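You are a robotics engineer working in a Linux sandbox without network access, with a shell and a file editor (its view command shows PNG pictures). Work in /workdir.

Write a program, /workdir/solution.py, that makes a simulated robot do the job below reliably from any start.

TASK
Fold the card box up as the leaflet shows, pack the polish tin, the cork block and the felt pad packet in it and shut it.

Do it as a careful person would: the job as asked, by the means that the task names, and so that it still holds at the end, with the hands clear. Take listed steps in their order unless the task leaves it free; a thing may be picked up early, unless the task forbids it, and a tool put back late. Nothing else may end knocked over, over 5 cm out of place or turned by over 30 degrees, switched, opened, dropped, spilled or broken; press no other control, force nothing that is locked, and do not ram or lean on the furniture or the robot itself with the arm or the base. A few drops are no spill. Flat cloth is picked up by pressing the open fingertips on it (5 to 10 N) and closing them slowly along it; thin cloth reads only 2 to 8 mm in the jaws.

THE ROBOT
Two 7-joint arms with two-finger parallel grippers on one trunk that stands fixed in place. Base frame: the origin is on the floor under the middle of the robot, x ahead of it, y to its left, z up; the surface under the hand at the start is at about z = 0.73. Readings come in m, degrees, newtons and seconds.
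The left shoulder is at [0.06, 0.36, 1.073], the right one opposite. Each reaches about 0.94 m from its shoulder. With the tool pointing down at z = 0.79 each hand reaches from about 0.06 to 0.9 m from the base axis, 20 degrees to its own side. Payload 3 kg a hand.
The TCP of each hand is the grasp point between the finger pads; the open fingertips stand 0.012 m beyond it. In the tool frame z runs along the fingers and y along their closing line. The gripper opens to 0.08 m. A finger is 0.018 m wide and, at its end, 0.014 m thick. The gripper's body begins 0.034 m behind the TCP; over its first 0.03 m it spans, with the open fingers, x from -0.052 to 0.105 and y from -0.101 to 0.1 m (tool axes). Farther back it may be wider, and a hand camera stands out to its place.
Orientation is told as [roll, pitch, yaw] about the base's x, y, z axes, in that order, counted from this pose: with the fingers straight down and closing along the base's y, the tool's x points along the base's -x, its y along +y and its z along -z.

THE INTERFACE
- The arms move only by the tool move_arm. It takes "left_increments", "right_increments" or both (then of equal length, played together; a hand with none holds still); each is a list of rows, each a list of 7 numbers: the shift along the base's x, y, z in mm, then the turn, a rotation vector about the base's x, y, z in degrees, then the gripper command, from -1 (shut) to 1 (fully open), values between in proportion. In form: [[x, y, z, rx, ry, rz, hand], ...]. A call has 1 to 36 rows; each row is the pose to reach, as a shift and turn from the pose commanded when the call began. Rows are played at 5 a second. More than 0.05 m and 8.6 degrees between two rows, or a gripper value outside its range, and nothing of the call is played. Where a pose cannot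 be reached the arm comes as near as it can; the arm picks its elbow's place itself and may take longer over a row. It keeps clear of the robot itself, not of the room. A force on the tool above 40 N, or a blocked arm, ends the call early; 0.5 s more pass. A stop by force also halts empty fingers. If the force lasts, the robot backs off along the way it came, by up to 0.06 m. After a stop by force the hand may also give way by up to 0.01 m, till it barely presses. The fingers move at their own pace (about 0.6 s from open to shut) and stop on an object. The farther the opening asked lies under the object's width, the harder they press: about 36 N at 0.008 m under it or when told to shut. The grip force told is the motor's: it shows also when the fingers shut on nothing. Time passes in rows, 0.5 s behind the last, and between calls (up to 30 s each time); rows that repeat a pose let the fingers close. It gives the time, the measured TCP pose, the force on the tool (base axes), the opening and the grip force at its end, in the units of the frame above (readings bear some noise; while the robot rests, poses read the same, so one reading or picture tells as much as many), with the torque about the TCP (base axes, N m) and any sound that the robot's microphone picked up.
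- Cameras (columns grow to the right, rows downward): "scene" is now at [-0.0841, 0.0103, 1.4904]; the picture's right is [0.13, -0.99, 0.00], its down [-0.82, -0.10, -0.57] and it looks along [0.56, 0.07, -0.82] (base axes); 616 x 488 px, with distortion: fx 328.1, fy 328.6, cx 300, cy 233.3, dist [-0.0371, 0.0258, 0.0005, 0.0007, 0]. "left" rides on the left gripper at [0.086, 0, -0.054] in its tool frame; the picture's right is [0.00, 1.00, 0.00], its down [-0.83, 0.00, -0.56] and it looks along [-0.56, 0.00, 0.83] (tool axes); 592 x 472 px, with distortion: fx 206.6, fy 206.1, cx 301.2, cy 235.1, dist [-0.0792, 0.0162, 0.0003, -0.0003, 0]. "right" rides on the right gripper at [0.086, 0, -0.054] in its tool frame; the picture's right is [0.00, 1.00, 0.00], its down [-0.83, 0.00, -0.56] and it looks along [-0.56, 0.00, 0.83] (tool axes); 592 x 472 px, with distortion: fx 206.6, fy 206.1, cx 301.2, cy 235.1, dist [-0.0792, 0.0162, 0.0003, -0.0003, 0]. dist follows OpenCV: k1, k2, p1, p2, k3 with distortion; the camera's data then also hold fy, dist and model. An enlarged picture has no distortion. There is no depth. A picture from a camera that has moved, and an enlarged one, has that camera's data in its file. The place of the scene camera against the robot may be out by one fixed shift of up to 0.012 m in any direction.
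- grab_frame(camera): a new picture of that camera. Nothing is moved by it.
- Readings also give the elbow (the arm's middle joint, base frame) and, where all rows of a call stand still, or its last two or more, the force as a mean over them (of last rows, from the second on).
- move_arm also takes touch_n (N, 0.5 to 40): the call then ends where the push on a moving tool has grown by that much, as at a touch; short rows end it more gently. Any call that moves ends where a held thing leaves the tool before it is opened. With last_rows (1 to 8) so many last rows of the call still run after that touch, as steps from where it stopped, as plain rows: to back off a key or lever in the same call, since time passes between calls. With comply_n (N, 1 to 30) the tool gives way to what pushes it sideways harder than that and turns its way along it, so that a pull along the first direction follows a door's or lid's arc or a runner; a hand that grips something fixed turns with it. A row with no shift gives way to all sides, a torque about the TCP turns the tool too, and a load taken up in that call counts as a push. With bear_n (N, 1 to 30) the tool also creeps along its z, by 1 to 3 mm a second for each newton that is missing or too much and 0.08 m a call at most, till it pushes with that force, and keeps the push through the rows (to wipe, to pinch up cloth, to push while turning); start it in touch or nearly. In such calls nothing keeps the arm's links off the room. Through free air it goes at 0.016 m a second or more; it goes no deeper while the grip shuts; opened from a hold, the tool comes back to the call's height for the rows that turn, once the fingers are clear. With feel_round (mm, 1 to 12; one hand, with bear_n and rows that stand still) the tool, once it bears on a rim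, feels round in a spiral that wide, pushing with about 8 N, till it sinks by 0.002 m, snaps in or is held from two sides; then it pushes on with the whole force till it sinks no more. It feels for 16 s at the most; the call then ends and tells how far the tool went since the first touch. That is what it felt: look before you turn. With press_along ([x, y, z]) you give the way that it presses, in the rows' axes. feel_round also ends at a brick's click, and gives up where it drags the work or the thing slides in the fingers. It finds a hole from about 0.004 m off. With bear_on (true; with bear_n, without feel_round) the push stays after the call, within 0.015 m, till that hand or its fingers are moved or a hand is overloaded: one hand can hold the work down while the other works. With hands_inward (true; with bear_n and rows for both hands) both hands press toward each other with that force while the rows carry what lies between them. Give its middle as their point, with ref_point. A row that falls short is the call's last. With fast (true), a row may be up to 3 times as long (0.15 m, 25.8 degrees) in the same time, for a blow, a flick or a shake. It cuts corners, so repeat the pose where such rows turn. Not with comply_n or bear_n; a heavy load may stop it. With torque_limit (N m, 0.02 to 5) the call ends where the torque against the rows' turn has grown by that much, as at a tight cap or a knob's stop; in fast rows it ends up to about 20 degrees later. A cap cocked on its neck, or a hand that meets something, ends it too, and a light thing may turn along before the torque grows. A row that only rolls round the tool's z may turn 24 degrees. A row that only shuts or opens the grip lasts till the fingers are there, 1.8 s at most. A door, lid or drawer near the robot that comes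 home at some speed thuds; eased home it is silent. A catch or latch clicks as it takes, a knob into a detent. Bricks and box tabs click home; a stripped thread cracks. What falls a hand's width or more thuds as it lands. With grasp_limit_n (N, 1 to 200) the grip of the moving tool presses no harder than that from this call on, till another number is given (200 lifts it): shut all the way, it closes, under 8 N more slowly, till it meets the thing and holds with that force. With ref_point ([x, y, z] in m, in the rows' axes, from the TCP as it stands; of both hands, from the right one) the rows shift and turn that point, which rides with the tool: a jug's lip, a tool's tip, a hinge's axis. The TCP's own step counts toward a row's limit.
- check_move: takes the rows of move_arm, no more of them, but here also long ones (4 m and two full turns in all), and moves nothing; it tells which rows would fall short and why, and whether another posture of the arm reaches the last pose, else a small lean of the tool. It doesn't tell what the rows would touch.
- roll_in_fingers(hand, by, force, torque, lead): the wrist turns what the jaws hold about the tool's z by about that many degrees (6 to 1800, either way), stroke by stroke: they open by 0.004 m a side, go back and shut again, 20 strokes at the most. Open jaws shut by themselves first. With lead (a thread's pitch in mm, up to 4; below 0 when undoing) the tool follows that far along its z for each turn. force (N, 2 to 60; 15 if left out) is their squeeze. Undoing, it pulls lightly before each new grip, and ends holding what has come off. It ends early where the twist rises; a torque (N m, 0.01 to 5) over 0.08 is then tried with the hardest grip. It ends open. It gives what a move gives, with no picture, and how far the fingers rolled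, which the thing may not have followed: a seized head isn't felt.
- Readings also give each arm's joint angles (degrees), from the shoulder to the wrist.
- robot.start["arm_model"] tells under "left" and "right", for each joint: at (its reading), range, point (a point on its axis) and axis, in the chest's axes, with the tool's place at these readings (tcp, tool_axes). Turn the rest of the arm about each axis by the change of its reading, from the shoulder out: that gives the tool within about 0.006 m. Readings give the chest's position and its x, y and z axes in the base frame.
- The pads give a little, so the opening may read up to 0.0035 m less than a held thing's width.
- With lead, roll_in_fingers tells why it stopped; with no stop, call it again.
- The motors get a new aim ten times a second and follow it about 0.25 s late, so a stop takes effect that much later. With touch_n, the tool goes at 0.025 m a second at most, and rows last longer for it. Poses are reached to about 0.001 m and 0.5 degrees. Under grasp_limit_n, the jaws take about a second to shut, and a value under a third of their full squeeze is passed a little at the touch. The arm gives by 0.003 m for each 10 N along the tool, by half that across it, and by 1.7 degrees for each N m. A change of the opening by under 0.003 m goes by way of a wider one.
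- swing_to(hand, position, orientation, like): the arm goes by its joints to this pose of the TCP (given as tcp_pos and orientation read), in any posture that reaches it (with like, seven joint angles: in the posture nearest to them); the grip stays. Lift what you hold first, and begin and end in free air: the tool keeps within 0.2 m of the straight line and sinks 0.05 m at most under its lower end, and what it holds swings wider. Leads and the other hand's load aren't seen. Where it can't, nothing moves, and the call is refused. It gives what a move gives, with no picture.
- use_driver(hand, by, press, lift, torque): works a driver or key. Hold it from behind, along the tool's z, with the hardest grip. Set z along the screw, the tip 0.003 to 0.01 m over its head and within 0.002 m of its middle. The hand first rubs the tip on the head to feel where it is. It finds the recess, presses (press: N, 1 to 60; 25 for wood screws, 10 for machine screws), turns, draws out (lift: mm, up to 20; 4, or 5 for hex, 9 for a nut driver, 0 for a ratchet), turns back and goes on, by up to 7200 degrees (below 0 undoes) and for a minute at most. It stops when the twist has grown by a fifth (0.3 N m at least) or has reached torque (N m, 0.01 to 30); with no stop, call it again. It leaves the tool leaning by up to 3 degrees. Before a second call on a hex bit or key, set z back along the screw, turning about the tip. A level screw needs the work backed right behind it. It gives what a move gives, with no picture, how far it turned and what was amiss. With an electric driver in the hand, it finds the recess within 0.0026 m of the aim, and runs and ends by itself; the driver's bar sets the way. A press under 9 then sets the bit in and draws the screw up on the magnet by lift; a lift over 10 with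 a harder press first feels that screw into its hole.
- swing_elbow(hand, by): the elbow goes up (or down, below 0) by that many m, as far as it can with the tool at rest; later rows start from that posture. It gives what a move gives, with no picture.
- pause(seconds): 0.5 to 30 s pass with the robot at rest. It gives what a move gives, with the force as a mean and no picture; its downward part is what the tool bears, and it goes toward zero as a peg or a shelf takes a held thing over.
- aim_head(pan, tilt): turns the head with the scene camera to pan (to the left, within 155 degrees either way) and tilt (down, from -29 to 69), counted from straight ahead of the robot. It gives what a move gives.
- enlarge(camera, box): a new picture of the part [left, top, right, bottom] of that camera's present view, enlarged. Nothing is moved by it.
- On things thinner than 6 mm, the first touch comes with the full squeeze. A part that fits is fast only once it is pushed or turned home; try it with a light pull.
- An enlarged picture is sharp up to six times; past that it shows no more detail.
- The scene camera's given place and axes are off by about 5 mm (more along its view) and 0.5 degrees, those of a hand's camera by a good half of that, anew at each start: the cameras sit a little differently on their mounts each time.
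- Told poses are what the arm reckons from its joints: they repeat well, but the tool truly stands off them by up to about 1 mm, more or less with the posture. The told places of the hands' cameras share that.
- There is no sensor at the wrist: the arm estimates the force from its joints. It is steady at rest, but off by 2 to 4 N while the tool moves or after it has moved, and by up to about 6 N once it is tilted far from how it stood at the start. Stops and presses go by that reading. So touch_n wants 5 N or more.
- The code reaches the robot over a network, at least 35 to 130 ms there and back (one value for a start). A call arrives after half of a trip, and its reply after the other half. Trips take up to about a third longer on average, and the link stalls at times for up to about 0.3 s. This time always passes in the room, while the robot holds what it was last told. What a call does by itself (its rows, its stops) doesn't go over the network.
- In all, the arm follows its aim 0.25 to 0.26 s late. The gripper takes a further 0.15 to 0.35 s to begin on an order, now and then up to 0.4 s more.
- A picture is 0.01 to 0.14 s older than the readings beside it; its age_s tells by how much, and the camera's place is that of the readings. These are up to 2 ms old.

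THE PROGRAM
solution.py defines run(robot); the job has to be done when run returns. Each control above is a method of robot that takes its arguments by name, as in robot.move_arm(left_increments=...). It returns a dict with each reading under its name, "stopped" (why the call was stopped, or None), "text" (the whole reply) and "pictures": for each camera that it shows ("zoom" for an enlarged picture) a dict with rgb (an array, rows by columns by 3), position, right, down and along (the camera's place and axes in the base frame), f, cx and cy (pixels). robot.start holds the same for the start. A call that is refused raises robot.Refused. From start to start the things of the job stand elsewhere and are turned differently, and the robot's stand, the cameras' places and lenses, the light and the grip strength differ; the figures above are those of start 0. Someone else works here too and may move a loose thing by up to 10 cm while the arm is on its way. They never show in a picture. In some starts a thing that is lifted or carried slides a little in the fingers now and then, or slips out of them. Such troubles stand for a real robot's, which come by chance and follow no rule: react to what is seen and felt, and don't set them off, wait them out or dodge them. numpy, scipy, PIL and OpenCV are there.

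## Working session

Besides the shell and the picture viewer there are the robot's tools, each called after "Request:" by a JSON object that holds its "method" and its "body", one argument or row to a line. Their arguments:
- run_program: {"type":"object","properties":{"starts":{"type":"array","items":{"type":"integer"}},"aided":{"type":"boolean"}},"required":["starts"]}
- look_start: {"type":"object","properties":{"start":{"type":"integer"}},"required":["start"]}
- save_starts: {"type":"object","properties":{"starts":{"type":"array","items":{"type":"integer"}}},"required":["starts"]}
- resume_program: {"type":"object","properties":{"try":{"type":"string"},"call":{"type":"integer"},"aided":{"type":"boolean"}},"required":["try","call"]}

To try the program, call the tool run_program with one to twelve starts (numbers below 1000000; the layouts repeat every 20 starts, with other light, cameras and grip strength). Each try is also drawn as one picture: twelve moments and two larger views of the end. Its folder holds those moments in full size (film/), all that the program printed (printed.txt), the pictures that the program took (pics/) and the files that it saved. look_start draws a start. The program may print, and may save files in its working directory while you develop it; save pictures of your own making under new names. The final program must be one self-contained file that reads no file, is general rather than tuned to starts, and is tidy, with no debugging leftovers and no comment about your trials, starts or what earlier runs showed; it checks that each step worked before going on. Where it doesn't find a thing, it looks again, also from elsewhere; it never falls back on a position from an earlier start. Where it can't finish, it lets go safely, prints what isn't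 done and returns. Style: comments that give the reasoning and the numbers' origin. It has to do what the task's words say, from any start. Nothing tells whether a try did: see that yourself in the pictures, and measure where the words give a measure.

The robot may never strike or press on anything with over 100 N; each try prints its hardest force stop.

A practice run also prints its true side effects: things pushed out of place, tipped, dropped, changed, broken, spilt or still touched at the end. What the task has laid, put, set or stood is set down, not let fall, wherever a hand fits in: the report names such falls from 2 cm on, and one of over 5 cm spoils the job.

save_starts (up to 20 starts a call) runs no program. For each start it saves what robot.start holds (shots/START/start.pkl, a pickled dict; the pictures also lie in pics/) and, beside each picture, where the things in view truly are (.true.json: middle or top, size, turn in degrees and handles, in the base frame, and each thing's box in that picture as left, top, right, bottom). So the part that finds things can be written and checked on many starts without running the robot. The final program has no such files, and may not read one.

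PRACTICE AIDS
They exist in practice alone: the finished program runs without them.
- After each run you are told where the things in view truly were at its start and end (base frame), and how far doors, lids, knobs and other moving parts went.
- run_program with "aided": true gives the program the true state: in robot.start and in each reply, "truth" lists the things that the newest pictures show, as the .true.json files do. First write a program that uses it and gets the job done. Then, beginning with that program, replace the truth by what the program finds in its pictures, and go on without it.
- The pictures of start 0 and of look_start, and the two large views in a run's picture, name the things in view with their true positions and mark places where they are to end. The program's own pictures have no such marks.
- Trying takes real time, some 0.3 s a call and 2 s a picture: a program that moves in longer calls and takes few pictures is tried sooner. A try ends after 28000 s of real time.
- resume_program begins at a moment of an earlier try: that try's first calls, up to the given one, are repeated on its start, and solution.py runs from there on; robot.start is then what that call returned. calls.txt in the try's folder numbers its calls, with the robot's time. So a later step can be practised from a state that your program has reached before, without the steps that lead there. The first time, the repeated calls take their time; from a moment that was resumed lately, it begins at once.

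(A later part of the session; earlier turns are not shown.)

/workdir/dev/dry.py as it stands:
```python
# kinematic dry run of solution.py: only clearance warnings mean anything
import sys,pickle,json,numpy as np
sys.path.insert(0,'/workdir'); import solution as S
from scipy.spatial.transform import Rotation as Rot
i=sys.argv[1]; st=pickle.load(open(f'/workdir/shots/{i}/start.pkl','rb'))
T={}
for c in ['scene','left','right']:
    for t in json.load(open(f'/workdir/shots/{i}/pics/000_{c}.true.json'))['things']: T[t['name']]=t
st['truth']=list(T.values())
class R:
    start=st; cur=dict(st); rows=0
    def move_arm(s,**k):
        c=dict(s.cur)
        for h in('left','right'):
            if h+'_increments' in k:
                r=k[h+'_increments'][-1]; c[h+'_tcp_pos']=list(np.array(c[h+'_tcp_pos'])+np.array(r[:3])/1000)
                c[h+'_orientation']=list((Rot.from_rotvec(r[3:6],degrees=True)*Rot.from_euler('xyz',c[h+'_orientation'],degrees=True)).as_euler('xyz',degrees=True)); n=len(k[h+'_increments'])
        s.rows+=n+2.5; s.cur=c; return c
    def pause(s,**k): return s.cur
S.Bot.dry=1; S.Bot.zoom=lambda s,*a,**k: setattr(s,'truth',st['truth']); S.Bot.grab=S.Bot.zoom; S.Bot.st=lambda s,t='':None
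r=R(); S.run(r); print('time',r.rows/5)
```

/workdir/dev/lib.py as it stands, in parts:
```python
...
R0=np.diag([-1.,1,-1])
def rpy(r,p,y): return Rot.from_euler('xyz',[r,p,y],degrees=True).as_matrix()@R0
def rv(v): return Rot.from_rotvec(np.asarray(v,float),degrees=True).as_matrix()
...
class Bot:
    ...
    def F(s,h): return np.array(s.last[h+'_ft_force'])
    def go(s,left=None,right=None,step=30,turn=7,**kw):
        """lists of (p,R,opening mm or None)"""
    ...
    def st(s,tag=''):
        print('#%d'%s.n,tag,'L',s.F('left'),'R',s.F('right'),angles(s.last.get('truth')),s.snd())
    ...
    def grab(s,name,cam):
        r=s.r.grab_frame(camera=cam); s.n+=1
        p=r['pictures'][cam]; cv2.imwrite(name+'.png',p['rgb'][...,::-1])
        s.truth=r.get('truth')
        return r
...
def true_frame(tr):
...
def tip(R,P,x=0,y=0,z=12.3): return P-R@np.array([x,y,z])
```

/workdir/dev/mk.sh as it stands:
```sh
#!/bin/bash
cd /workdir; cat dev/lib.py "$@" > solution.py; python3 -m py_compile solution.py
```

View /workdir/tmp/m.png

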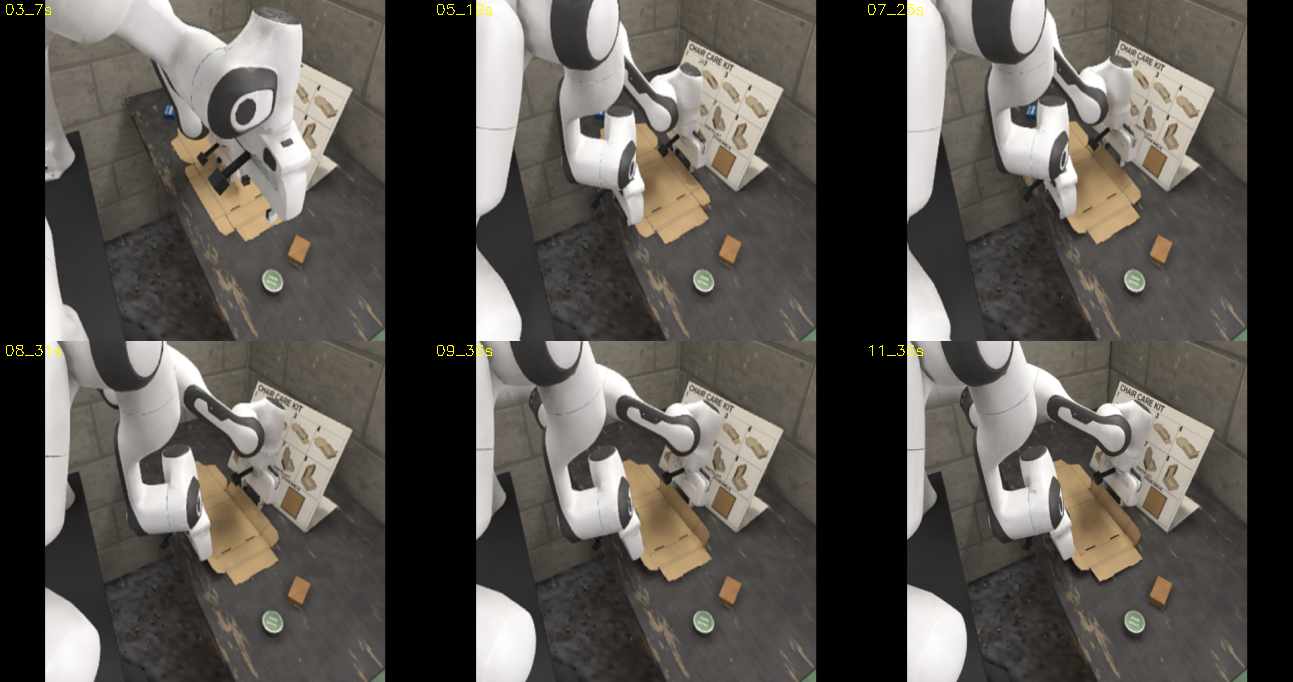

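```bash
cd /workdir
cat > dev/e3.py <<'EOF'
def run(robot):
    b=Bot(robot); f=true_frame(robot.start['truth']); print(f.c,f.yaw)
    b.go(right=[([330,-420,1100],R0,80)],left=[([480,400,1100],R0,80)])
    b.grab('a00','scene'); print([t['name'][9:] for t in b.truth])
    for w,z,R in ((80,8,R0),(0,12,R0),(0,8,rpy(0,15,0)),(80,12,R0)):
        f=true_frame(b.last['truth']); 
        p=f.p(0,60,0); z+=2 if R is not R0 else 0
        b.go(left=[(p+[0,0,60],R,w),(p+[0,0,22],R,w)])
        b.go(left=[(p+[0,0,z],R,w)]*2,step=3); b.st('press')
        b.go(left=[(p+[-30,7,z],R,w)],step=5); b.st('drag')
        b.go(left=[(p+[-30,7,40],R,w)])
    f=true_frame(b.last['truth']); print(f.c,f.yaw)
    def pair(x,z,lean=0,w=80):
        Rf=f.R@rv([0,lean,0])@R0; Rn=f.R@rv([0,-lean,0])@R0
        return (tip(Rf,f.p(86.5+x,35,z),9),Rf,w),(tip(Rn,f.p(-86.5-x,-35,z),-9),Rn,w)
    def sq(pts,**k):
        P=[pair(*p) for p in pts]; return b.go(left=[p[0] for p in P],right=[p[1] for p in P],**k)
    b.go(left=[pair(56,80)[0]])
    sq([(56,80,-3),(56,30,-3),(56,6,-3)]); sq([(56,0.7,-3)]*2,step=3)
    for x,z in ((42,.7),(38,1),(37,5),(37,10),(37,15),(36,20),(34,24)):
        sq([(x,z,-3)]*2,step=4); b.st((x,z))
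    sq([(55,24),(55,1.5)]); b.st('rel')
    def arc(a,dr,dz): return (48.5*np.cos(np.radians(a))+1.5*np.sin(np.radians(a))-dr,48.5*np.sin(np.radians(a))-dz,0)
    sq([(48,1.5),arc(12,3,8.5)],step=4); b.st('in')
    for A in ((20,30,40),(50,60),(70,80)):
        sq([arc(a,3,9) for a in A],step=6); b.st(A)
    for p in ((-1,37,5),(-8,33,8),(-13,30,10),(-17,28,12),(-21,26,14)):
        sq([p,p],step=5); b.st(p)
        if p[0]<-5:
            sq([(p[0]+10,p[1]+3,p[2]),(22,p[1]+3,5)],step=12); b.st('   rel')
            sq([(p[0]+10,p[1]+3,p[2])],step=8)
    sq([(22,30,5)],step=12); b.st('   rel')
    b.last=robot.pause(seconds=10); b.st('10s')
EOF
dev/mk.sh dev/e3.py; python3 dev/dry.py 18 | grep -E 'CLEAR|time|Error'
```

```text
time 67.0
```

Request:
{"method": "run_program", "body": {
  "starts": [18],
  "aided": true
}}

```text
start 18: the program ran to its end; ended at 80 s after 48 calls; force stops 0; side effects: none; picture: runs/011_start18/film.png
truly, at the start (base frame, m): card box middle [0.617, -0.029, 0.731], turned 1.0 degrees; polish tin middle [0.541, -0.353, 0.74], turned 129.0 degrees; card box inside top [0.617, -0.027, 0.733], turned 1.0 degrees; cork block middle [0.659, -0.32, 0.739], turned 30.0 degrees; felt pad packet middle [0.55, 0.424, 0.74], turned 58.0 degrees; card box lid middle [0.612, 0.198, 0.731], turned to 0.0 degrees (shut 90.0, open 0.0); card box right lid wing middle [0.713, 0.203, 0.731], turned to 0.0 degrees (shut 90.0, open 0.0); card box left lid wing middle [0.511, 0.199, 0.731], turned to 0.0 degrees (shut 90.0, open 0.0); card box back wall middle [0.615, 0.087, 0.731], turned to -0.0 degrees (shut 90.0, open 0.0); card box lid flap middle [0.61, 0.303, 0.731], turned to 0.0 degrees (shut 90.0, open 0.0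); card box right back ear middle [0.725, 0.089, 0.731], turned to 0.0 degrees (shut 90.0, open 0.0); card box left back ear middle [0.504, 0.084, 0.731], turned to 0.0 degrees (shut 90.0, open 0.0); card box inner wall middle [0.621, -0.199, 0.731], turned to 0.0 degrees (shut 90.0, open 0.0); leaflet middle [0.875, 0.05, 0.863], turned -80.0 degrees; card box wall top middle [0.62, -0.172, 0.731], turned to -0.0 degrees (shut 90.0, open 0.0); card box front wall middle [0.62, -0.144, 0.731], turned to -0.0 degrees (shut 90.0, open 0.0)
truly, at the end (base frame, m): card box middle [0.539, -0.008, 0.731], turned 2.0 degrees; polish tin middle [0.541, -0.353, 0.74], turned 129.0 degrees; card box inside top [0.539, -0.007, 0.733], turned 2.0 degrees; cork block middle [0.659, -0.32, 0.739], turned 30.0 degrees; felt pad packet middle [0.55, 0.424, 0.74], turned 58.0 degrees; card box right side middle [0.649, -0.004, 0.735], turned to 8.7 degrees (shut 90.0, open 0.0); card box left side middle [0.428, -0.012, 0.732], turned to 0.2 degrees (shut 90.0, open 0.0); card box left front ear middle [0.433, -0.13, 0.732], turned to 0.0 degrees (shut 90.0, open 0.0); card box right back ear middle [0.644, 0.111, 0.735], turned to 0.7 degrees (shut 90.0, open 0.0); card box back wall middle [0.534, 0.107, 0.732], turned to 0.0 degrees (shut 90.0, open 0.0); card box right front ear middle [0.654, -0.121, 0.735], turned to 0.0 degrees (shut 90.0, open 0.0); card box front wall middle [0.543, -0.124, 0.732], turned to 0.1 degrees (shut 90.0, open 0.0); card box left back ear middle [0.424, 0.103, 0.732], turned to 0.2 degrees (shut 90.0, open 0.0); card box wall top middle [0.544, -0.151, 0.732], turned to -0.0 degrees (shut 90.0, open 0.0); card box inner wall middle [0.545,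 -0.178, 0.732], turned to -0.0 degrees (shut 90.0, open 0.0); card box right lid wing middle [0.631, 0.225, 0.732], turned to 0.7 degrees (shut 90.0, open 0.0)
truly, parts that move: card box lid turns from 90 (shut) to 0 (open) degrees: 0 at the start, 0 to 0 on the way, 0 at the end; card box right lid wing turns from 90 (shut) to 0 (open) degrees: 0 at the start, 0 to 0.7 on the way, 0.7 at the end; card box left lid wing turns from 90 (shut) to 0 (open) degrees: 0 at the start, 0 to 0.1 on the way, 0.1 at the end; card box back wall turns from 90 (shut) to 0 (open) degrees: -0 at the start, -0.5 to 1.2 on the way, 0 at the end; card box lid flap turns from 90 (shut) to 0 (open) degrees: 0 at the start, 0 to 0 on the way, 0 at the end; card box right back ear turns from 90 (shut) to 0 (open) degrees: 0 at the start, 0 to 0.7 on the way, 0.7 at the end; card box left back ear turns from 90 (shut) to 0 (open) degrees: 0 at the start, 0 to 0.2 on the way, 0.2 at the end; card box inner wall turns from 90 (shut) to 0 (open) degrees: 0 at the start, 0 to 0 on the way, -0 at the end
3  0.2 11.1] R [ 0.9 -1.1  2.5] box 597,-26,731 y1 t0  
#8 press L [-2.4  3.5  8.3] R [ 0.8 -1.   1.6] box 597,-26,731 y1 t0  
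#9 drag L [2.3 0.8 7.5] R [ 0.8 -1.   2.1] box 572,-21,731 y1 t0  
#12 press L [-4.   3.3 16.6] R [ 0.7 -0.2  1.2] box 573,-21,731 y1 t0  
#13 drag L [ 6.4  0.4 11.4] R [0.8 0.  0.9] box 548,-15,731 y1 t0  
#16 press L [-1.6  2.4  6.5] R [1.4 1.5 1.6] box 548,-15,731 y1 t0  
#17 drag L [2.7 0.2 6.4] R [1.3 1.2 1.8] box 534,-13,731 y1 t0  
[534. -13. 730.] 1.2364076028561328
#22 (42, 0.7) L [12.2  2.   1.8] R [-13.2  -1.1   6.2] box 534,-12,732 y2 t0  
#23 (38, 1) L [20.1  4.9  2. ] R [-21.1  -2.6   7.4] box 534,-11,732 y2 t0 Rs=3 
#24 (37, 5) L [21.5  4.3  1.7] R [-21.7  -3.8   1.7] box 534,-12,733 y2 t1 Rs=5 Ls=1 
#25 (37, 10) L [20.7  4.7  1.4] R [-21.3  -4.1   1.5] box 534,-12,733 y2 t1 Rs=12 Ls=7 
#26 (37, 15) L [19.6  3.7  1.3] R [-20.8  -3.6   0.4] box 534,-12,737 y2 t1 Rs=12 Ls=10 
#27 (36, 20) L [15.9  3.3  4.6] R [-16.6  -3.5   1.6] box 536,-12,734 y2 t2 Rs=29 Ls=12 
#28 (34, 24) L [-0.2 -0.7  1.3] R [ 0.6 -1.3  0.8] box 546,-9,732 y2 t0 Rs=11 
#29 rel L [0.9 0.6 3.1] R [ 0.7 -3.   3.6] box 546,-9,737 y2 t4 Rs=4 Rbe=1 bw=1 
#30 in L [1.3 1.3 3.6] R [-0.1 -2.7  2.3] box 536,-8,737 y2 t4 Rs=4 Rbe=1 bw=1 
#31 (20, 30, 40) L [ 0.  -0.1  1. ] R [ 1.  -0.9  1.3] box 539,-8,731 y2 t0 Rs=9 Rbe=1 Rw=1 
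#32 (50, 60) L [-0.1  0.5  1.9] R [ 0.6 -1.2  0.5] box 539,-8,731 y2 t0 Rs=9 Rbe=1 Rw=1 
#33 (70, 80) L [0.2 0.5 2.4] R [-0.4 -0.9  2.7] box 539,-8,731 y2 t0 Rs=9 Rbe=1 Rw=1 
#34 (-1, 37, 5) L [-0.5  0.4  2. ] R [ 0.5 -0.9  1.8] box 539,-8,731 y2 t0 Rs=9 Rbe=1 Rw=1 
#35 (-8, 33, 8) L [-0.1  0.7  2. ] R [-0.3 -2.   3.6] box 539,-8,731 y2 t0 Rs=9 Rbe=1 Rw=1 
#36    rel L [0.6 1.4 0.5] R [ 1.8 -1.3  1.7] box 539,-8,731 y2 t0 Rs=9 Rbe=1 Rw=1 
#38 (-13, 30, 10) L [0.1 0.4 1.1] R [ 0.8 -0.7  2.3] box 539,-8,731 y2 t0 Rs=9 Rbe=1 Rw=1 
#39    rel L [-0.7  0.9  1.8] R [ 1.2 -0.7  2.5] box 539,-8,731 y2 t0 Rs=9 Rbe=1 Rw=1 
#41 (-17, 28, 12) L [-0.7  0.9  3.2] R [ 0.8 -1.5  2.1] box 539,-8,731 y2 t0 Rs=9 Rbe=1 Rw=1 
#42    rel L [-0.6  0.6  0.9] R [ 1.9 -1.3  0.5] box 539,-8,731 y2 t0 Rs=9 Rbe=1 Rw=1 
#44 (-21, 26, 14) L [ 0.3 -0.1  0.7] R [ 2.1 -2.2  2.6] box 539,-8,731 y2 t0 Rs=9 Rbe=1 Rw=1 
#45    rel L [-0.8 -0.4  1.7] R [ 1.4 -1.1  1.5] box 539,-8,731 y2 t0 Rs=9 Rbe=1 Rw=1 
#47    rel L [-0.8 -0.3  1.6] R [ 2.8 -0.4  2.1] box 539,-8,731 y2 t0 Rs=9 Rbe=1 Rw=1 
#47 10s L [-0.8 -0.2  1.6] R [2.5 0.3 2.2] box 539,-8,731 y2 t0 Rs=9 Rbe=1 Rw=1
```

```bash
cd /workdir; d=$(ls -d runs/* | tail -1); head -16 $d/printed.txt | cut -c1-300
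```

```text
[617. -29. 730.] 1.2811616946420656
['', 'n', 'inside', 'k', 'packet', 'lid flap', 'left lid wing', 'lid']
#4 press L [-3.2  4.5 14.3] R [ 0.5 -1.   1.3] box 618,-29,731 y1 t0  
#5 drag L [ 6.3  0.2 11.1] R [ 0.9 -1.1  2.5] box 597,-26,731 y1 t0  
#8 press L [-2.4  3.5  8.3] R [ 0.8 -1.   1.6] box 597,-26,731 y1 t0  
#9 drag L [2.3 0.8 7.5] R [ 0.8 -1.   2.1] box 572,-21,731 y1 t0  
#12 press L [-4.   3.3 16.6] R [ 0.7 -0.2  1.2] box 573,-21,731 y1 t0  
#13 drag L [ 6.4  0.4 11.4] R [0.8 0.  0.9] box 548,-15,731 y1 t0  
#16 press L [-1.6  2.4  6.5] R [1.4 1.5 1.6] box 548,-15,731 y1 t0  
#17 drag L [2.7 0.2 6.4] R [1.3 1.2 1.8] box 534,-13,731 y1 t0  
[534. -13. 730.] 1.2364076028561328
#22 (42, 0.7) L [12.2  2.   1.8] R [-13.2  -1.1   6.2] box 534,-12,732 y2 t0  
#23 (38, 1) L [20.1  4.9  2. ] R [-21.1  -2.6   7.4] box 534,-11,732 y2 t0 Rs=3 
#24 (37, 5) L [21.5  4.3  1.7] R [-21.7  -3.8   1.7] box 534,-12,733 y2 t1 Rs=5 Ls=1 
#25 (37, 10) L [20.7  4.7  1.4] R [-21.3  -4.1   1.5] box 534,-12,733 y2 t1 Rs=12 Ls=7 
#26 (37, 15) L [19.6  3.7  1.3] R [-20.8  -3.6   0.4] box 534,-12,737 y2 t1 Rs=12 Ls=10 
```

```bash
cd /workdir
cat > dev/st.py <<'EOF'
def lean(f,yaw,lu,lv):
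    """hand turned by yaw, its top leaning by lu toward +u and lv toward +v"""
    return f.R@rv([0,lu,0])@rv([-lv,0,0])@rpy(0,0,yaw)
CORN=np.array([[x,y,12.3] for x in(-9,9) for y in(-14,14)])
def low(R,P,d=None):
    """TCP place that puts the shut tips' lowest part at P; along d the foremost of the low corners counts"""
    c=CORN@R.T; lo=c[c[:,2]<c[:,2].min()+1.5]; m=lo.mean(0); m[2]=c[:,2].min()
    if d is not None: m=m+d*((lo@d).max()-m@d)
    return P-m
def G(b,h,W,**k): return b.go(**{h:W},**k)
def hold(b,f,h,R,u,v,N=27,top=70):
    G(b,h,[(low(R,f.p(u,v,top)),R,0),(low(R,f.p(u,v,9)),R,0)])
    z=3-N/2.6
    for i in range(3):
        G(b,h,[(low(R,f.p(u,v,z)),R,0)],step=3); F=b.F(h)[2]
        if abs(F-N)<3: break
        z-=(N-F)/2.6
    b.st('hold')
def unhold(b,h,up=80):
    p,R=b.cmd[h]; G(b,h,[(p+[0,0,15],R,0),(p+[0,0,up],R,0)])
def place(b):
    b.go(right=[([330,-420,1100],R0,0)],left=[([480,400,1100],R0,0)])
    for i in range(3):
        f=true_frame(b.last['truth']); d=np.array([520,0,730])-f.c
        if np.linalg.norm(d)<8: break
        p=f.p(0,60,0)
        b.go(left=[(p+[0,0,60],R0,0),(p+[0,0,22],R0,0)])
        b.go(left=[(p+[0,0,12],R0,0),(p+d+[0,0,12],R0,0),(p+d+[0,0,30],R0,0)],step=6); b.st('drag')
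    b.go(left=[([480,400,1100],R0,0)])
    b.grab('a00','scene'); print([t['name'][9:] for t in b.truth])
def side(b,s):
    f=true_frame(b.last['truth']); print(f.c,f.yaw)
    H,Pn=('left','right') if s<0 else ('right','left'); sv=1 if H=='left' else -1
    RH=lean(f,0,0,20*sv); RP=lean(f,0,0,-20*sv); d=f.R@[-s,0,0]
    def at(x,z,v,R=RP): return (low(R,f.p(s*(86.5+x),v*sv,z),d),R,0)
    b.go(**{H:[(low(RH,f.p(-s*20,45*sv,90)),RH,0)],Pn:[at(56,90,0)]})
    hold(b,f,H,RH,-s*20,45*sv,top=60)
    G(b,Pn,[at(56,8,0)]); G(b,Pn,[at(56,.7,0),at(50,.7,0),at(42,.7,0)],step=3); b.st('edge')
    G(b,Pn,[at(41,5,0),at(40,10,0),at(38.5,15,0),at(36,20,0),at(33,24,0)],step=6); b.st('lift')
    G(b,Pn,[at(56,22,0),at(56,12,-40),at(56,1,-40)]); b.st('rel')
    def arc(a,dr,dz): return at(48.5*np.cos(np.radians(a))+1.5*np.sin(np.radians(a))-dr,48.5*np.sin(np.radians(a))-dz,-40)
    G(b,Pn,[at(48,1,-40),arc(6,5,4)],step=4); b.st('in')
    for A in ((14,22,30),(40,50,60),(70,80)):
        G(b,Pn,[arc(a,5 if a<45 else 3,5+max(0,a-40)/6) for a in A],step=6); b.st(A)
    for x,z in ((-2,36),(-11,34),(-16,33),(-21,32)):
        G(b,Pn,[at(x,z,-40)]*2,step=5); b.st((x,z))
        G(b,Pn,[at(20,z,-40)],step=10); b.st('  rel')
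        if {t['name']:t.get('now') for t in b.last['truth']}.get('card box %s side'%('left' if s<0 else 'right'),0)>86: break
    G(b,Pn,[at(20,90,-40)]); unhold(b,H); b.st('done')
EOF
cat > dev/e4.py <<'EOF'
def run(robot):
    b=Bot(robot)
    b.go(right=[([330,-420,1100],R0,0)],left=[([480,400,1100],R0,0)])
    place(b); side(b,-1); side(b,1)
EOF
sed -i "/^    b.go(right=\[(\[330/d" dev/e4.py
python3 - <<'EOF'
s=open('/workdir/dev/st.py').read()
s=s.replace("""    b.go(left=[([480,400,1100],R0,0)])
    b.grab('a00','scene'); print([t['name'][9:] for t in b.truth])
""","""    b.go(left=[([480,400,1100],R0,0)],right=[([250,-300,1150],R0,0)])
    b.grab('a00','scene'); print([t['name'][9:] for t in b.truth]); b.last['truth']=b.truth
""")
open('/workdir/dev/st.py','w').write(s)
EOF
dev/mk.sh dev/st.py dev/e4.py; python3 dev/dry.py 18 | grep -E 'CLEAR|time|Error'
```

```text
CLEAR hands 999 table -2 (call 12)
CLEAR hands 999 table -13 (call 13)
CLEAR hands 999 table -13 (call 14)
CLEAR hands 27 table -13 (call 15)
CLEAR hands 27 table -13 (call 16)
CLEAR hands 999 table -13 (call 17)
CLEAR hands 999 table -13 (call 18)
CLEAR hands 999 table -13 (call 19)
CLEAR hands 999 table -13 (call 20)
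CLEAR hands 999 table -13 (call 21)
CLEAR hands 999 table -13 (call 22)
CLEAR hands 999 table -13 (call 23)
CLEAR hands 23 table -13 (call 24)
CLEAR hands 999 table -13 (call 25)
CLEAR hands 18 table -13 (call 26)
CLEAR hands 27 table -13 (call 27)
CLEAR hands 14 table -13 (call 28)
CLEAR hands 22 table -13 (call 29)
CLEAR hands 999 table -13 (call 30)
CLEAR hands 28 table 2 (call 31)
CLEAR hands 999 table -2 (call 35)
CLEAR hands 999 table -13 (call 36)
CLEAR hands 999 table -13 (call 37)
CLEAR hands 18 table -13 (call 38)
CLEAR hands 8 table -13 (call 39)
CLEAR hands 999 table -13 (call 40)
CLEAR hands 21 table -13 (call 41)
CLEAR hands 18 table -13 (call 42)
CLEAR hands 11 table -13 (call 43)
CLEAR hands 4 table -13 (call 44)
CLEAR hands 3 table -13 (call 45)
CLEAR hands 4 table -13 (call 46)
CLEAR hands 3 table -13 (call 47)
CLEAR hands 3 table -13 (call 48)
CLEAR hands 2 table -13 (call 49)
CLEAR hands 4 table -13 (call 50)
CLEAR hands 2 table -13 (call 51)
CLEAR hands 2 table -13 (call 52)
CLEAR hands 15 table -13 (call 53)
CLEAR hands 4 table 2 (call 54)
time 99.0
```

```bash
cd /workdir; ls; ls dev runs; cat dev/lib.py
```

```text
__pycache__
dev
pics
runs
shots
solution.py
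start0
tmp
dev:
dry.py
e1.py
e2.py
e3.py
e4.py
lib.py
mk.sh
mont.py
st.py

runs:
002_start1
003_start8
004_start8
005_start8
006_start8
007_start8
008_start8
009_start8
010_start18
011_start18
import numpy as np, cv2, pickle, time
from scipy.spatial.transform import Rotation as Rot, Slerp
R0=np.diag([-1.,1,-1])
def rpy(r,p,y): return Rot.from_euler('xyz',[r,p,y],degrees=True).as_matrix()@R0
def rv(v): return Rot.from_rotvec(np.asarray(v,float),degrees=True).as_matrix()
def unit(v): v=np.asarray(v,float); return v/np.linalg.norm(v)
np.set_printoptions(precision=1,suppress=True,linewidth=200)
from scipy.spatial import cKDTree
def _box(x0,x1,y0,y1,z0,z1,d=6):
    g=np.stack(np.meshgrid(*[np.linspace(a,b,max(2,int((b-a)/d)+1)) for a,b in((x0,x1),(y0,y1),(z0,z1))],indexing='ij'),-1)
    m=np.ones(g.shape[:3],bool); m[1:-1,1:-1,1:-1]=False
    return g[m]
_palm=_box(-31,31,-102,102,-112,-36,8); _palm[:,0]*=np.interp(_palm[:,2],[-112,-60,-36],[1,.9,.7])
_cam=_box(-16,16,-16,16,-16,16)@rv([0,34,0])+[88,0,-68]
_wr=np.array([[47*np.cos(a),47*np.sin(a),z] for a in np.linspace(0,6.28,30) for z in range(-300,-110,10)])
_BODY=np.vstack([_palm,_cam,_box(30,80,-6,6,-105,-75),_box(-52,-30,-16,16,-86,-44),_wr])
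_up=_box(-10.5,10.5,0,26,-36,-6,5); _up[:,1]*=np.interp(_up[:,2],[-36,-24,-6],[1,1,14/26])
_FING=np.vstack([_box(-9,9,0,14,-6,12.3,5),_up])
def hand_pts(p,R,g):
    f=_FING+[0,(g+1)*20,0]
    return np.vstack([f,f*[1,-1,1],_BODY])@R.T+p
class Bot:
    def __init__(s,robot):
        s.r=robot; s.last=robot.start; s.cmd={}; s.g={}; s.n=0
        for h in ('left','right'):
            s.sync(h); s.g[h]=np.clip(s.last[h+'_grip_width']/0.04-1,-1,1)
    def meas(s,h): return np.array(s.last[h+'_tcp_pos'])*1000, rpy(*s.last[h+'_orientation'])
    def sync(s,h): s.cmd[h]=s.meas(h)
    def F(s,h): return np.array(s.last[h+'_ft_force'])
    def go(s,left=None,right=None,step=30,turn=7,**kw):
        """lists of (p,R,opening mm or None)"""
        W={h:w for h,w in (('left',left),('right',right)) if w}
        n=max(len(w) for w in W.values()); rows={h:[] for h in W}
        cur={h:(s.cmd[h][0],s.cmd[h][1],s.g[h]) for h in W}
        for i in range(n):
            k=1; nx={}
            for h,w in W.items():
                t=w[min(i,len(w)-1)]
                g=cur[h][2] if len(t)<3 or t[2] is None else t[2]/40-1
                nx[h]=(np.asarray(t[0],float),t[1],g)
                a=np.degrees(Rot.from_matrix(t[1]@cur[h][1].T).magnitude())
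                k=max(k,int(np.ceil(np.linalg.norm(nx[h][0]-cur[h][0])/step-1e-6)),int(np.ceil(a/turn-1e-6)))
            for h in W:
                d=Rot.from_matrix(nx[h][1]@cur[h][1].T).as_rotvec(degrees=True)
                for j in range(1,k+1):
                    f=j/k
                    rows[h].append((cur[h][0]+(nx[h][0]-cur[h][0])*f,rv(d*f)@cur[h][1],nx[h][2]))
            cur=nx
        N=len(next(iter(rows.values())))
        dm=999; zm=999
        for i in list(range(0,N,2))+[N-1]:
            P=[hand_pts(*(rows[h][i] if h in W else (*s.cmd[h],s.g[h]))) for h in ('left','right')]
            dm=min(dm,cKDTree(P[0]).query(P[1],distance_upper_bound=30)[0].min()); zm=min(zm,min(q[2*len(_FING):,2].min() for q in P)-730)
        if dm<12 or zm<6: print('CLEAR hands %.0f table %.0f (call %d)'%(dm,zm,s.n+1))
        if dm<4 and not getattr(s,'dry',0): raise RuntimeError('hands collide')
        for a in range(0,N,36):
            args={}
            for h in W:
                p0,Q0=s.cmd[h]
                args[h+'_increments']=[[*map(float,p-p0),*map(float,Rot.from_matrix(Q@Q0.T).as_rotvec(degrees=True)),float(g)] for p,Q,g in rows[h][a:a+36]]
            s.last=s.r.move_arm(**args,**kw); s.n+=1
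            for h in W:
                p,Q,g=rows[h][a:a+36][-1]; s.cmd[h]=(p,Q); s.g[h]=g
            if s.last['stopped'] or 'bear_n' in kw or 'comply_n' in kw:
                for h in W: s.sync(h)
            if s.last['stopped']:
                if 'touch_n' not in kw: print('STOP',s.last['stopped'][:130])
                return False
            ex=[l for l in s.last['text'].split('\n') if 'out of reach' in l]
            if ex: print(ex,s.last['left_joint angles'],s.last['right_joint angles']); raise RuntimeError('short')
        return True
    def st(s,tag=''):
        print('#%d'%s.n,tag,'L',s.F('left'),'R',s.F('right'),angles(s.last.get('truth')),s.snd())
    def snd(s): return ' '.join(l for l in s.last['text'].split('\n') if 'sound' in l or 'click' in l or 'heard' in l)
    def zoom(s,name,P,half,cam='scene'):
        if not hasattr(s,'sc'):
            s.sc=s.r.start['pictures'].get('scene')
            if s.sc is None: s.sc=s.r.grab_frame(camera='scene')['pictures']['scene']; s.n+=1
        c=s.sc
        d=np.asarray(P)/1000-c['position']; z=d@c['along']
        x=d@c['right']/z*c['f']+c['cx']; y=d@c['down']/z*c['f']+c['cy']; w=half/1000/z*c['f']
        H,Wd=c['rgb'].shape[:2]
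        r=s.r.enlarge(camera=cam,box=[int(max(0,x-w)),int(max(0,y-w*.79)),int(min(Wd,x+w)),int(min(H,y+w*.79))]); s.n+=1
        p=r['pictures']['zoom']; cv2.imwrite(name+'.png',p['rgb'][...,::-1]); pickle.dump(p,open(name+'.pkl','wb'))
        s.truth=r.get('truth')
        return r
    def grab(s,name,cam):
        r=s.r.grab_frame(camera=cam); s.n+=1
        p=r['pictures'][cam]; cv2.imwrite(name+'.png',p['rgb'][...,::-1])
        s.truth=r.get('truth')
        return r
SHORT={'right side':'Rs','left side':'Ls','right front ear':'Rfe','left front ear':'Lfe','right back ear':'Rbe','left back ear':'Lbe','front wall':'fw','wall top':'wt','inner wall':'iw','back wall':'bw','lid':'lid','right lid wing':'Rw','left lid wing':'Lw','lid flap':'fl'}
def angles(tr):
    if not tr: return 'no truth'
    T={t['name']:t for t in tr}; o=''
    if 'card box' in T: b=T['card box']; o+='box %d,%d,%d y%d t%d '%(*[round(1000*x) for x in b['centre']],b['yaw'],b['tilt'])
    return o+' '.join('%s=%.0f'%(v,T['card box '+k]['now']) for k,v in SHORT.items() if 'card box '+k in T and abs(T['card box '+k]['now'])>0.5)
class Frame:
    def __init__(s,c,yaw):
        s.c=np.array([c[0],c[1],730.]); s.R=rv([0,0,yaw]); s.yaw=yaw
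    def p(s,u,v,z): return s.c+s.R@np.array([u,v,z],float)
    def inv(s,P): return s.R.T@(np.asarray(P)-s.c)
def true_frame(tr):
    T={t['name']:t for t in tr}; b=T['card box']; c=np.array(b['centre'])*1000; yaw=b['yaw']
    for k in ('card box lid flap','card box lid','card box inner wall'):
        if k in T:
            d=np.array(T[k]['pivot'])*1000-c
            if np.hypot(*d[:2])>130:
                if k.endswith('wall'): d=-d
                y=np.degrees(np.arctan2(-d[0],d[1])); yaw=yaw+np.clip((y-yaw+180)%360-180,-.5,.5); break
    return Frame(c,yaw)
def tip(R,P,x=0,y=0,z=12.3): return P-R@np.array([x,y,z])
```

```bash
cd /workdir; cat dev/st.py; cat dev/e4.py; cat dev/mk.sh; cat dev/dry.py; cat dev/mont.py
```

```text
def lean(f,yaw,lu,lv):
    """hand turned by yaw, its top leaning by lu toward +u and lv toward +v"""
    return f.R@rv([0,lu,0])@rv([-lv,0,0])@rpy(0,0,yaw)
CORN=np.array([[x,y,12.3] for x in(-9,9) for y in(-14,14)])
def low(R,P,d=None):
    """TCP place that puts the shut tips' lowest part at P; along d the foremost of the low corners counts"""
    c=CORN@R.T; lo=c[c[:,2]<c[:,2].min()+1.5]; m=lo.mean(0); m[2]=c[:,2].min()
    if d is not None: m=m+d*((lo@d).max()-m@d)
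    return P-m
def G(b,h,W,**k): return b.go(**{h:W},**k)
def hold(b,f,h,R,u,v,N=27,top=70):
    G(b,h,[(low(R,f.p(u,v,top)),R,0),(low(R,f.p(u,v,9)),R,0)])
    z=3-N/2.6
    for i in range(3):
        G(b,h,[(low(R,f.p(u,v,z)),R,0)],step=3); F=b.F(h)[2]
        if abs(F-N)<3: break
        z-=(N-F)/2.6
    b.st('hold')
def unhold(b,h,up=80):
    p,R=b.cmd[h]; G(b,h,[(p+[0,0,15],R,0),(p+[0,0,up],R,0)])
def place(b):
    b.go(right=[([330,-420,1100],R0,0)],left=[([480,400,1100],R0,0)])
    for i in range(3):
        f=true_frame(b.last['truth']); d=np.array([520,0,730])-f.c
        if np.linalg.norm(d)<8: break
        p=f.p(0,60,0)
        b.go(left=[(p+[0,0,60],R0,0),(p+[0,0,22],R0,0)])
        b.go(left=[(p+[0,0,12],R0,0),(p+d+[0,0,12],R0,0),(p+d+[0,0,30],R0,0)],step=6); b.st('drag')
    b.go(left=[([480,400,1100],R0,0)],right=[([250,-300,1150],R0,0)])
    b.grab('a00','scene'); print([t['name'][9:] for t in b.truth]); b.last['truth']=b.truth
def side(b,s):
    f=true_frame(b.last['truth']); print(f.c,f.yaw)
    H,Pn=('left','right') if s<0 else ('right','left'); sv=1 if H=='left' else -1
    RH=lean(f,0,0,20*sv); RP=lean(f,0,0,-20*sv); d=f.R@[-s,0,0]
    def at(x,z,v,R=RP): return (low(R,f.p(s*(86.5+x),v*sv,z),d),R,0)
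    b.go(**{H:[(low(RH,f.p(-s*20,45*sv,90)),RH,0)],Pn:[at(56,90,0)]})
    hold(b,f,H,RH,-s*20,45*sv,top=60)
    G(b,Pn,[at(56,8,0)]); G(b,Pn,[at(56,.7,0),at(50,.7,0),at(42,.7,0)],step=3); b.st('edge')
    G(b,Pn,[at(41,5,0),at(40,10,0),at(38.5,15,0),at(36,20,0),at(33,24,0)],step=6); b.st('lift')
    G(b,Pn,[at(56,22,0),at(56,12,-40),at(56,1,-40)]); b.st('rel')
    def arc(a,dr,dz): return at(48.5*np.cos(np.radians(a))+1.5*np.sin(np.radians(a))-dr,48.5*np.sin(np.radians(a))-dz,-40)
    G(b,Pn,[at(48,1,-40),arc(6,5,4)],step=4); b.st('in')
    for A in ((14,22,30),(40,50,60),(70,80)):
        G(b,Pn,[arc(a,5 if a<45 else 3,5+max(0,a-40)/6) for a in A],step=6); b.st(A)
    for x,z in ((-2,36),(-11,34),(-16,33),(-21,32)):
        G(b,Pn,[at(x,z,-40)]*2,step=5); b.st((x,z))
        G(b,Pn,[at(20,z,-40)],step=10); b.st('  rel')
        if {t['name']:t.get('now') for t in b.last['truth']}.get('card box %s side'%('left' if s<0 else 'right'),0)>86: break
    G(b,Pn,[at(20,90,-40)]); unhold(b,H); b.st('done')
def run(robot):
    b=Bot(robot)
    place(b); side(b,-1); side(b,1)
#!/bin/bash
cd /workdir; cat dev/lib.py "$@" > solution.py; python3 -m py_compile solution.py
# kinematic dry run of solution.py: only clearance warnings mean anything
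import sys,pickle,json,numpy as np
sys.path.insert(0,'/workdir'); import solution as S
from scipy.spatial.transform import Rotation as Rot
i=sys.argv[1]; st=pickle.load(open(f'/workdir/shots/{i}/start.pkl','rb'))
T={}
for c in ['scene','left','right']:
    for t in json.load(open(f'/workdir/shots/{i}/pics/000_{c}.true.json'))['things']: T[t['name']]=t
st['truth']=list(T.values())
class R:
    start=st; cur=dict(st); rows=0
    def move_arm(s,**k):
        c=dict(s.cur)
        for h in('left','right'):
            if h+'_increments' in k:
                r=k[h+'_increments'][-1]; c[h+'_tcp_pos']=list(np.array(c[h+'_tcp_pos'])+np.array(r[:3])/1000)
                c[h+'_orientation']=list((Rot.from_rotvec(r[3:6],degrees=True)*Rot.from_euler('xyz',c[h+'_orientation'],degrees=True)).as_euler('xyz',degrees=True)); n=len(k[h+'_increments'])
        s.rows+=n+2.5; s.cur=c; return c
    def pause(s,**k): return s.cur
S.Bot.dry=1; S.Bot.zoom=lambda s,*a,**k: setattr(s,'truth',st['truth']); S.Bot.grab=S.Bot.zoom; S.Bot.st=lambda s,t='':None
r=R(); S.run(r); print('time',r.rows/5)
import sys,cv2,glob,numpy as np,os
# usage: mont.py rundir|last cols scale names...
d=sys.argv[1]
if d=='last': d=sorted(glob.glob('/workdir/runs/*'))[-1]
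elif not os.path.isdir(d): d=glob.glob('/workdir/runs/'+d+'_*')[0]
cols=int(sys.argv[2]); sc=float(sys.argv[3]); fs=[]
for n in sys.argv[4:]: fs+=sorted(glob.glob(d+'/'+n+'.png'))
ims=[]
for f in fs:
    im=cv2.resize(cv2.imread(f),(int(616*sc),int(488*sc)),interpolation=cv2.INTER_AREA)
    cv2.putText(im,os.path.basename(f)[:-4],(4,14),0,0.5,(0,255,255),1); ims.append(im)
while len(ims)%cols: ims.append(ims[0]*0)
cv2.imwrite('/workdir/tmp/m.png',np.vstack([np.hstack(ims[i:i+cols]) for i in range(0,len(ims),cols)]))
```

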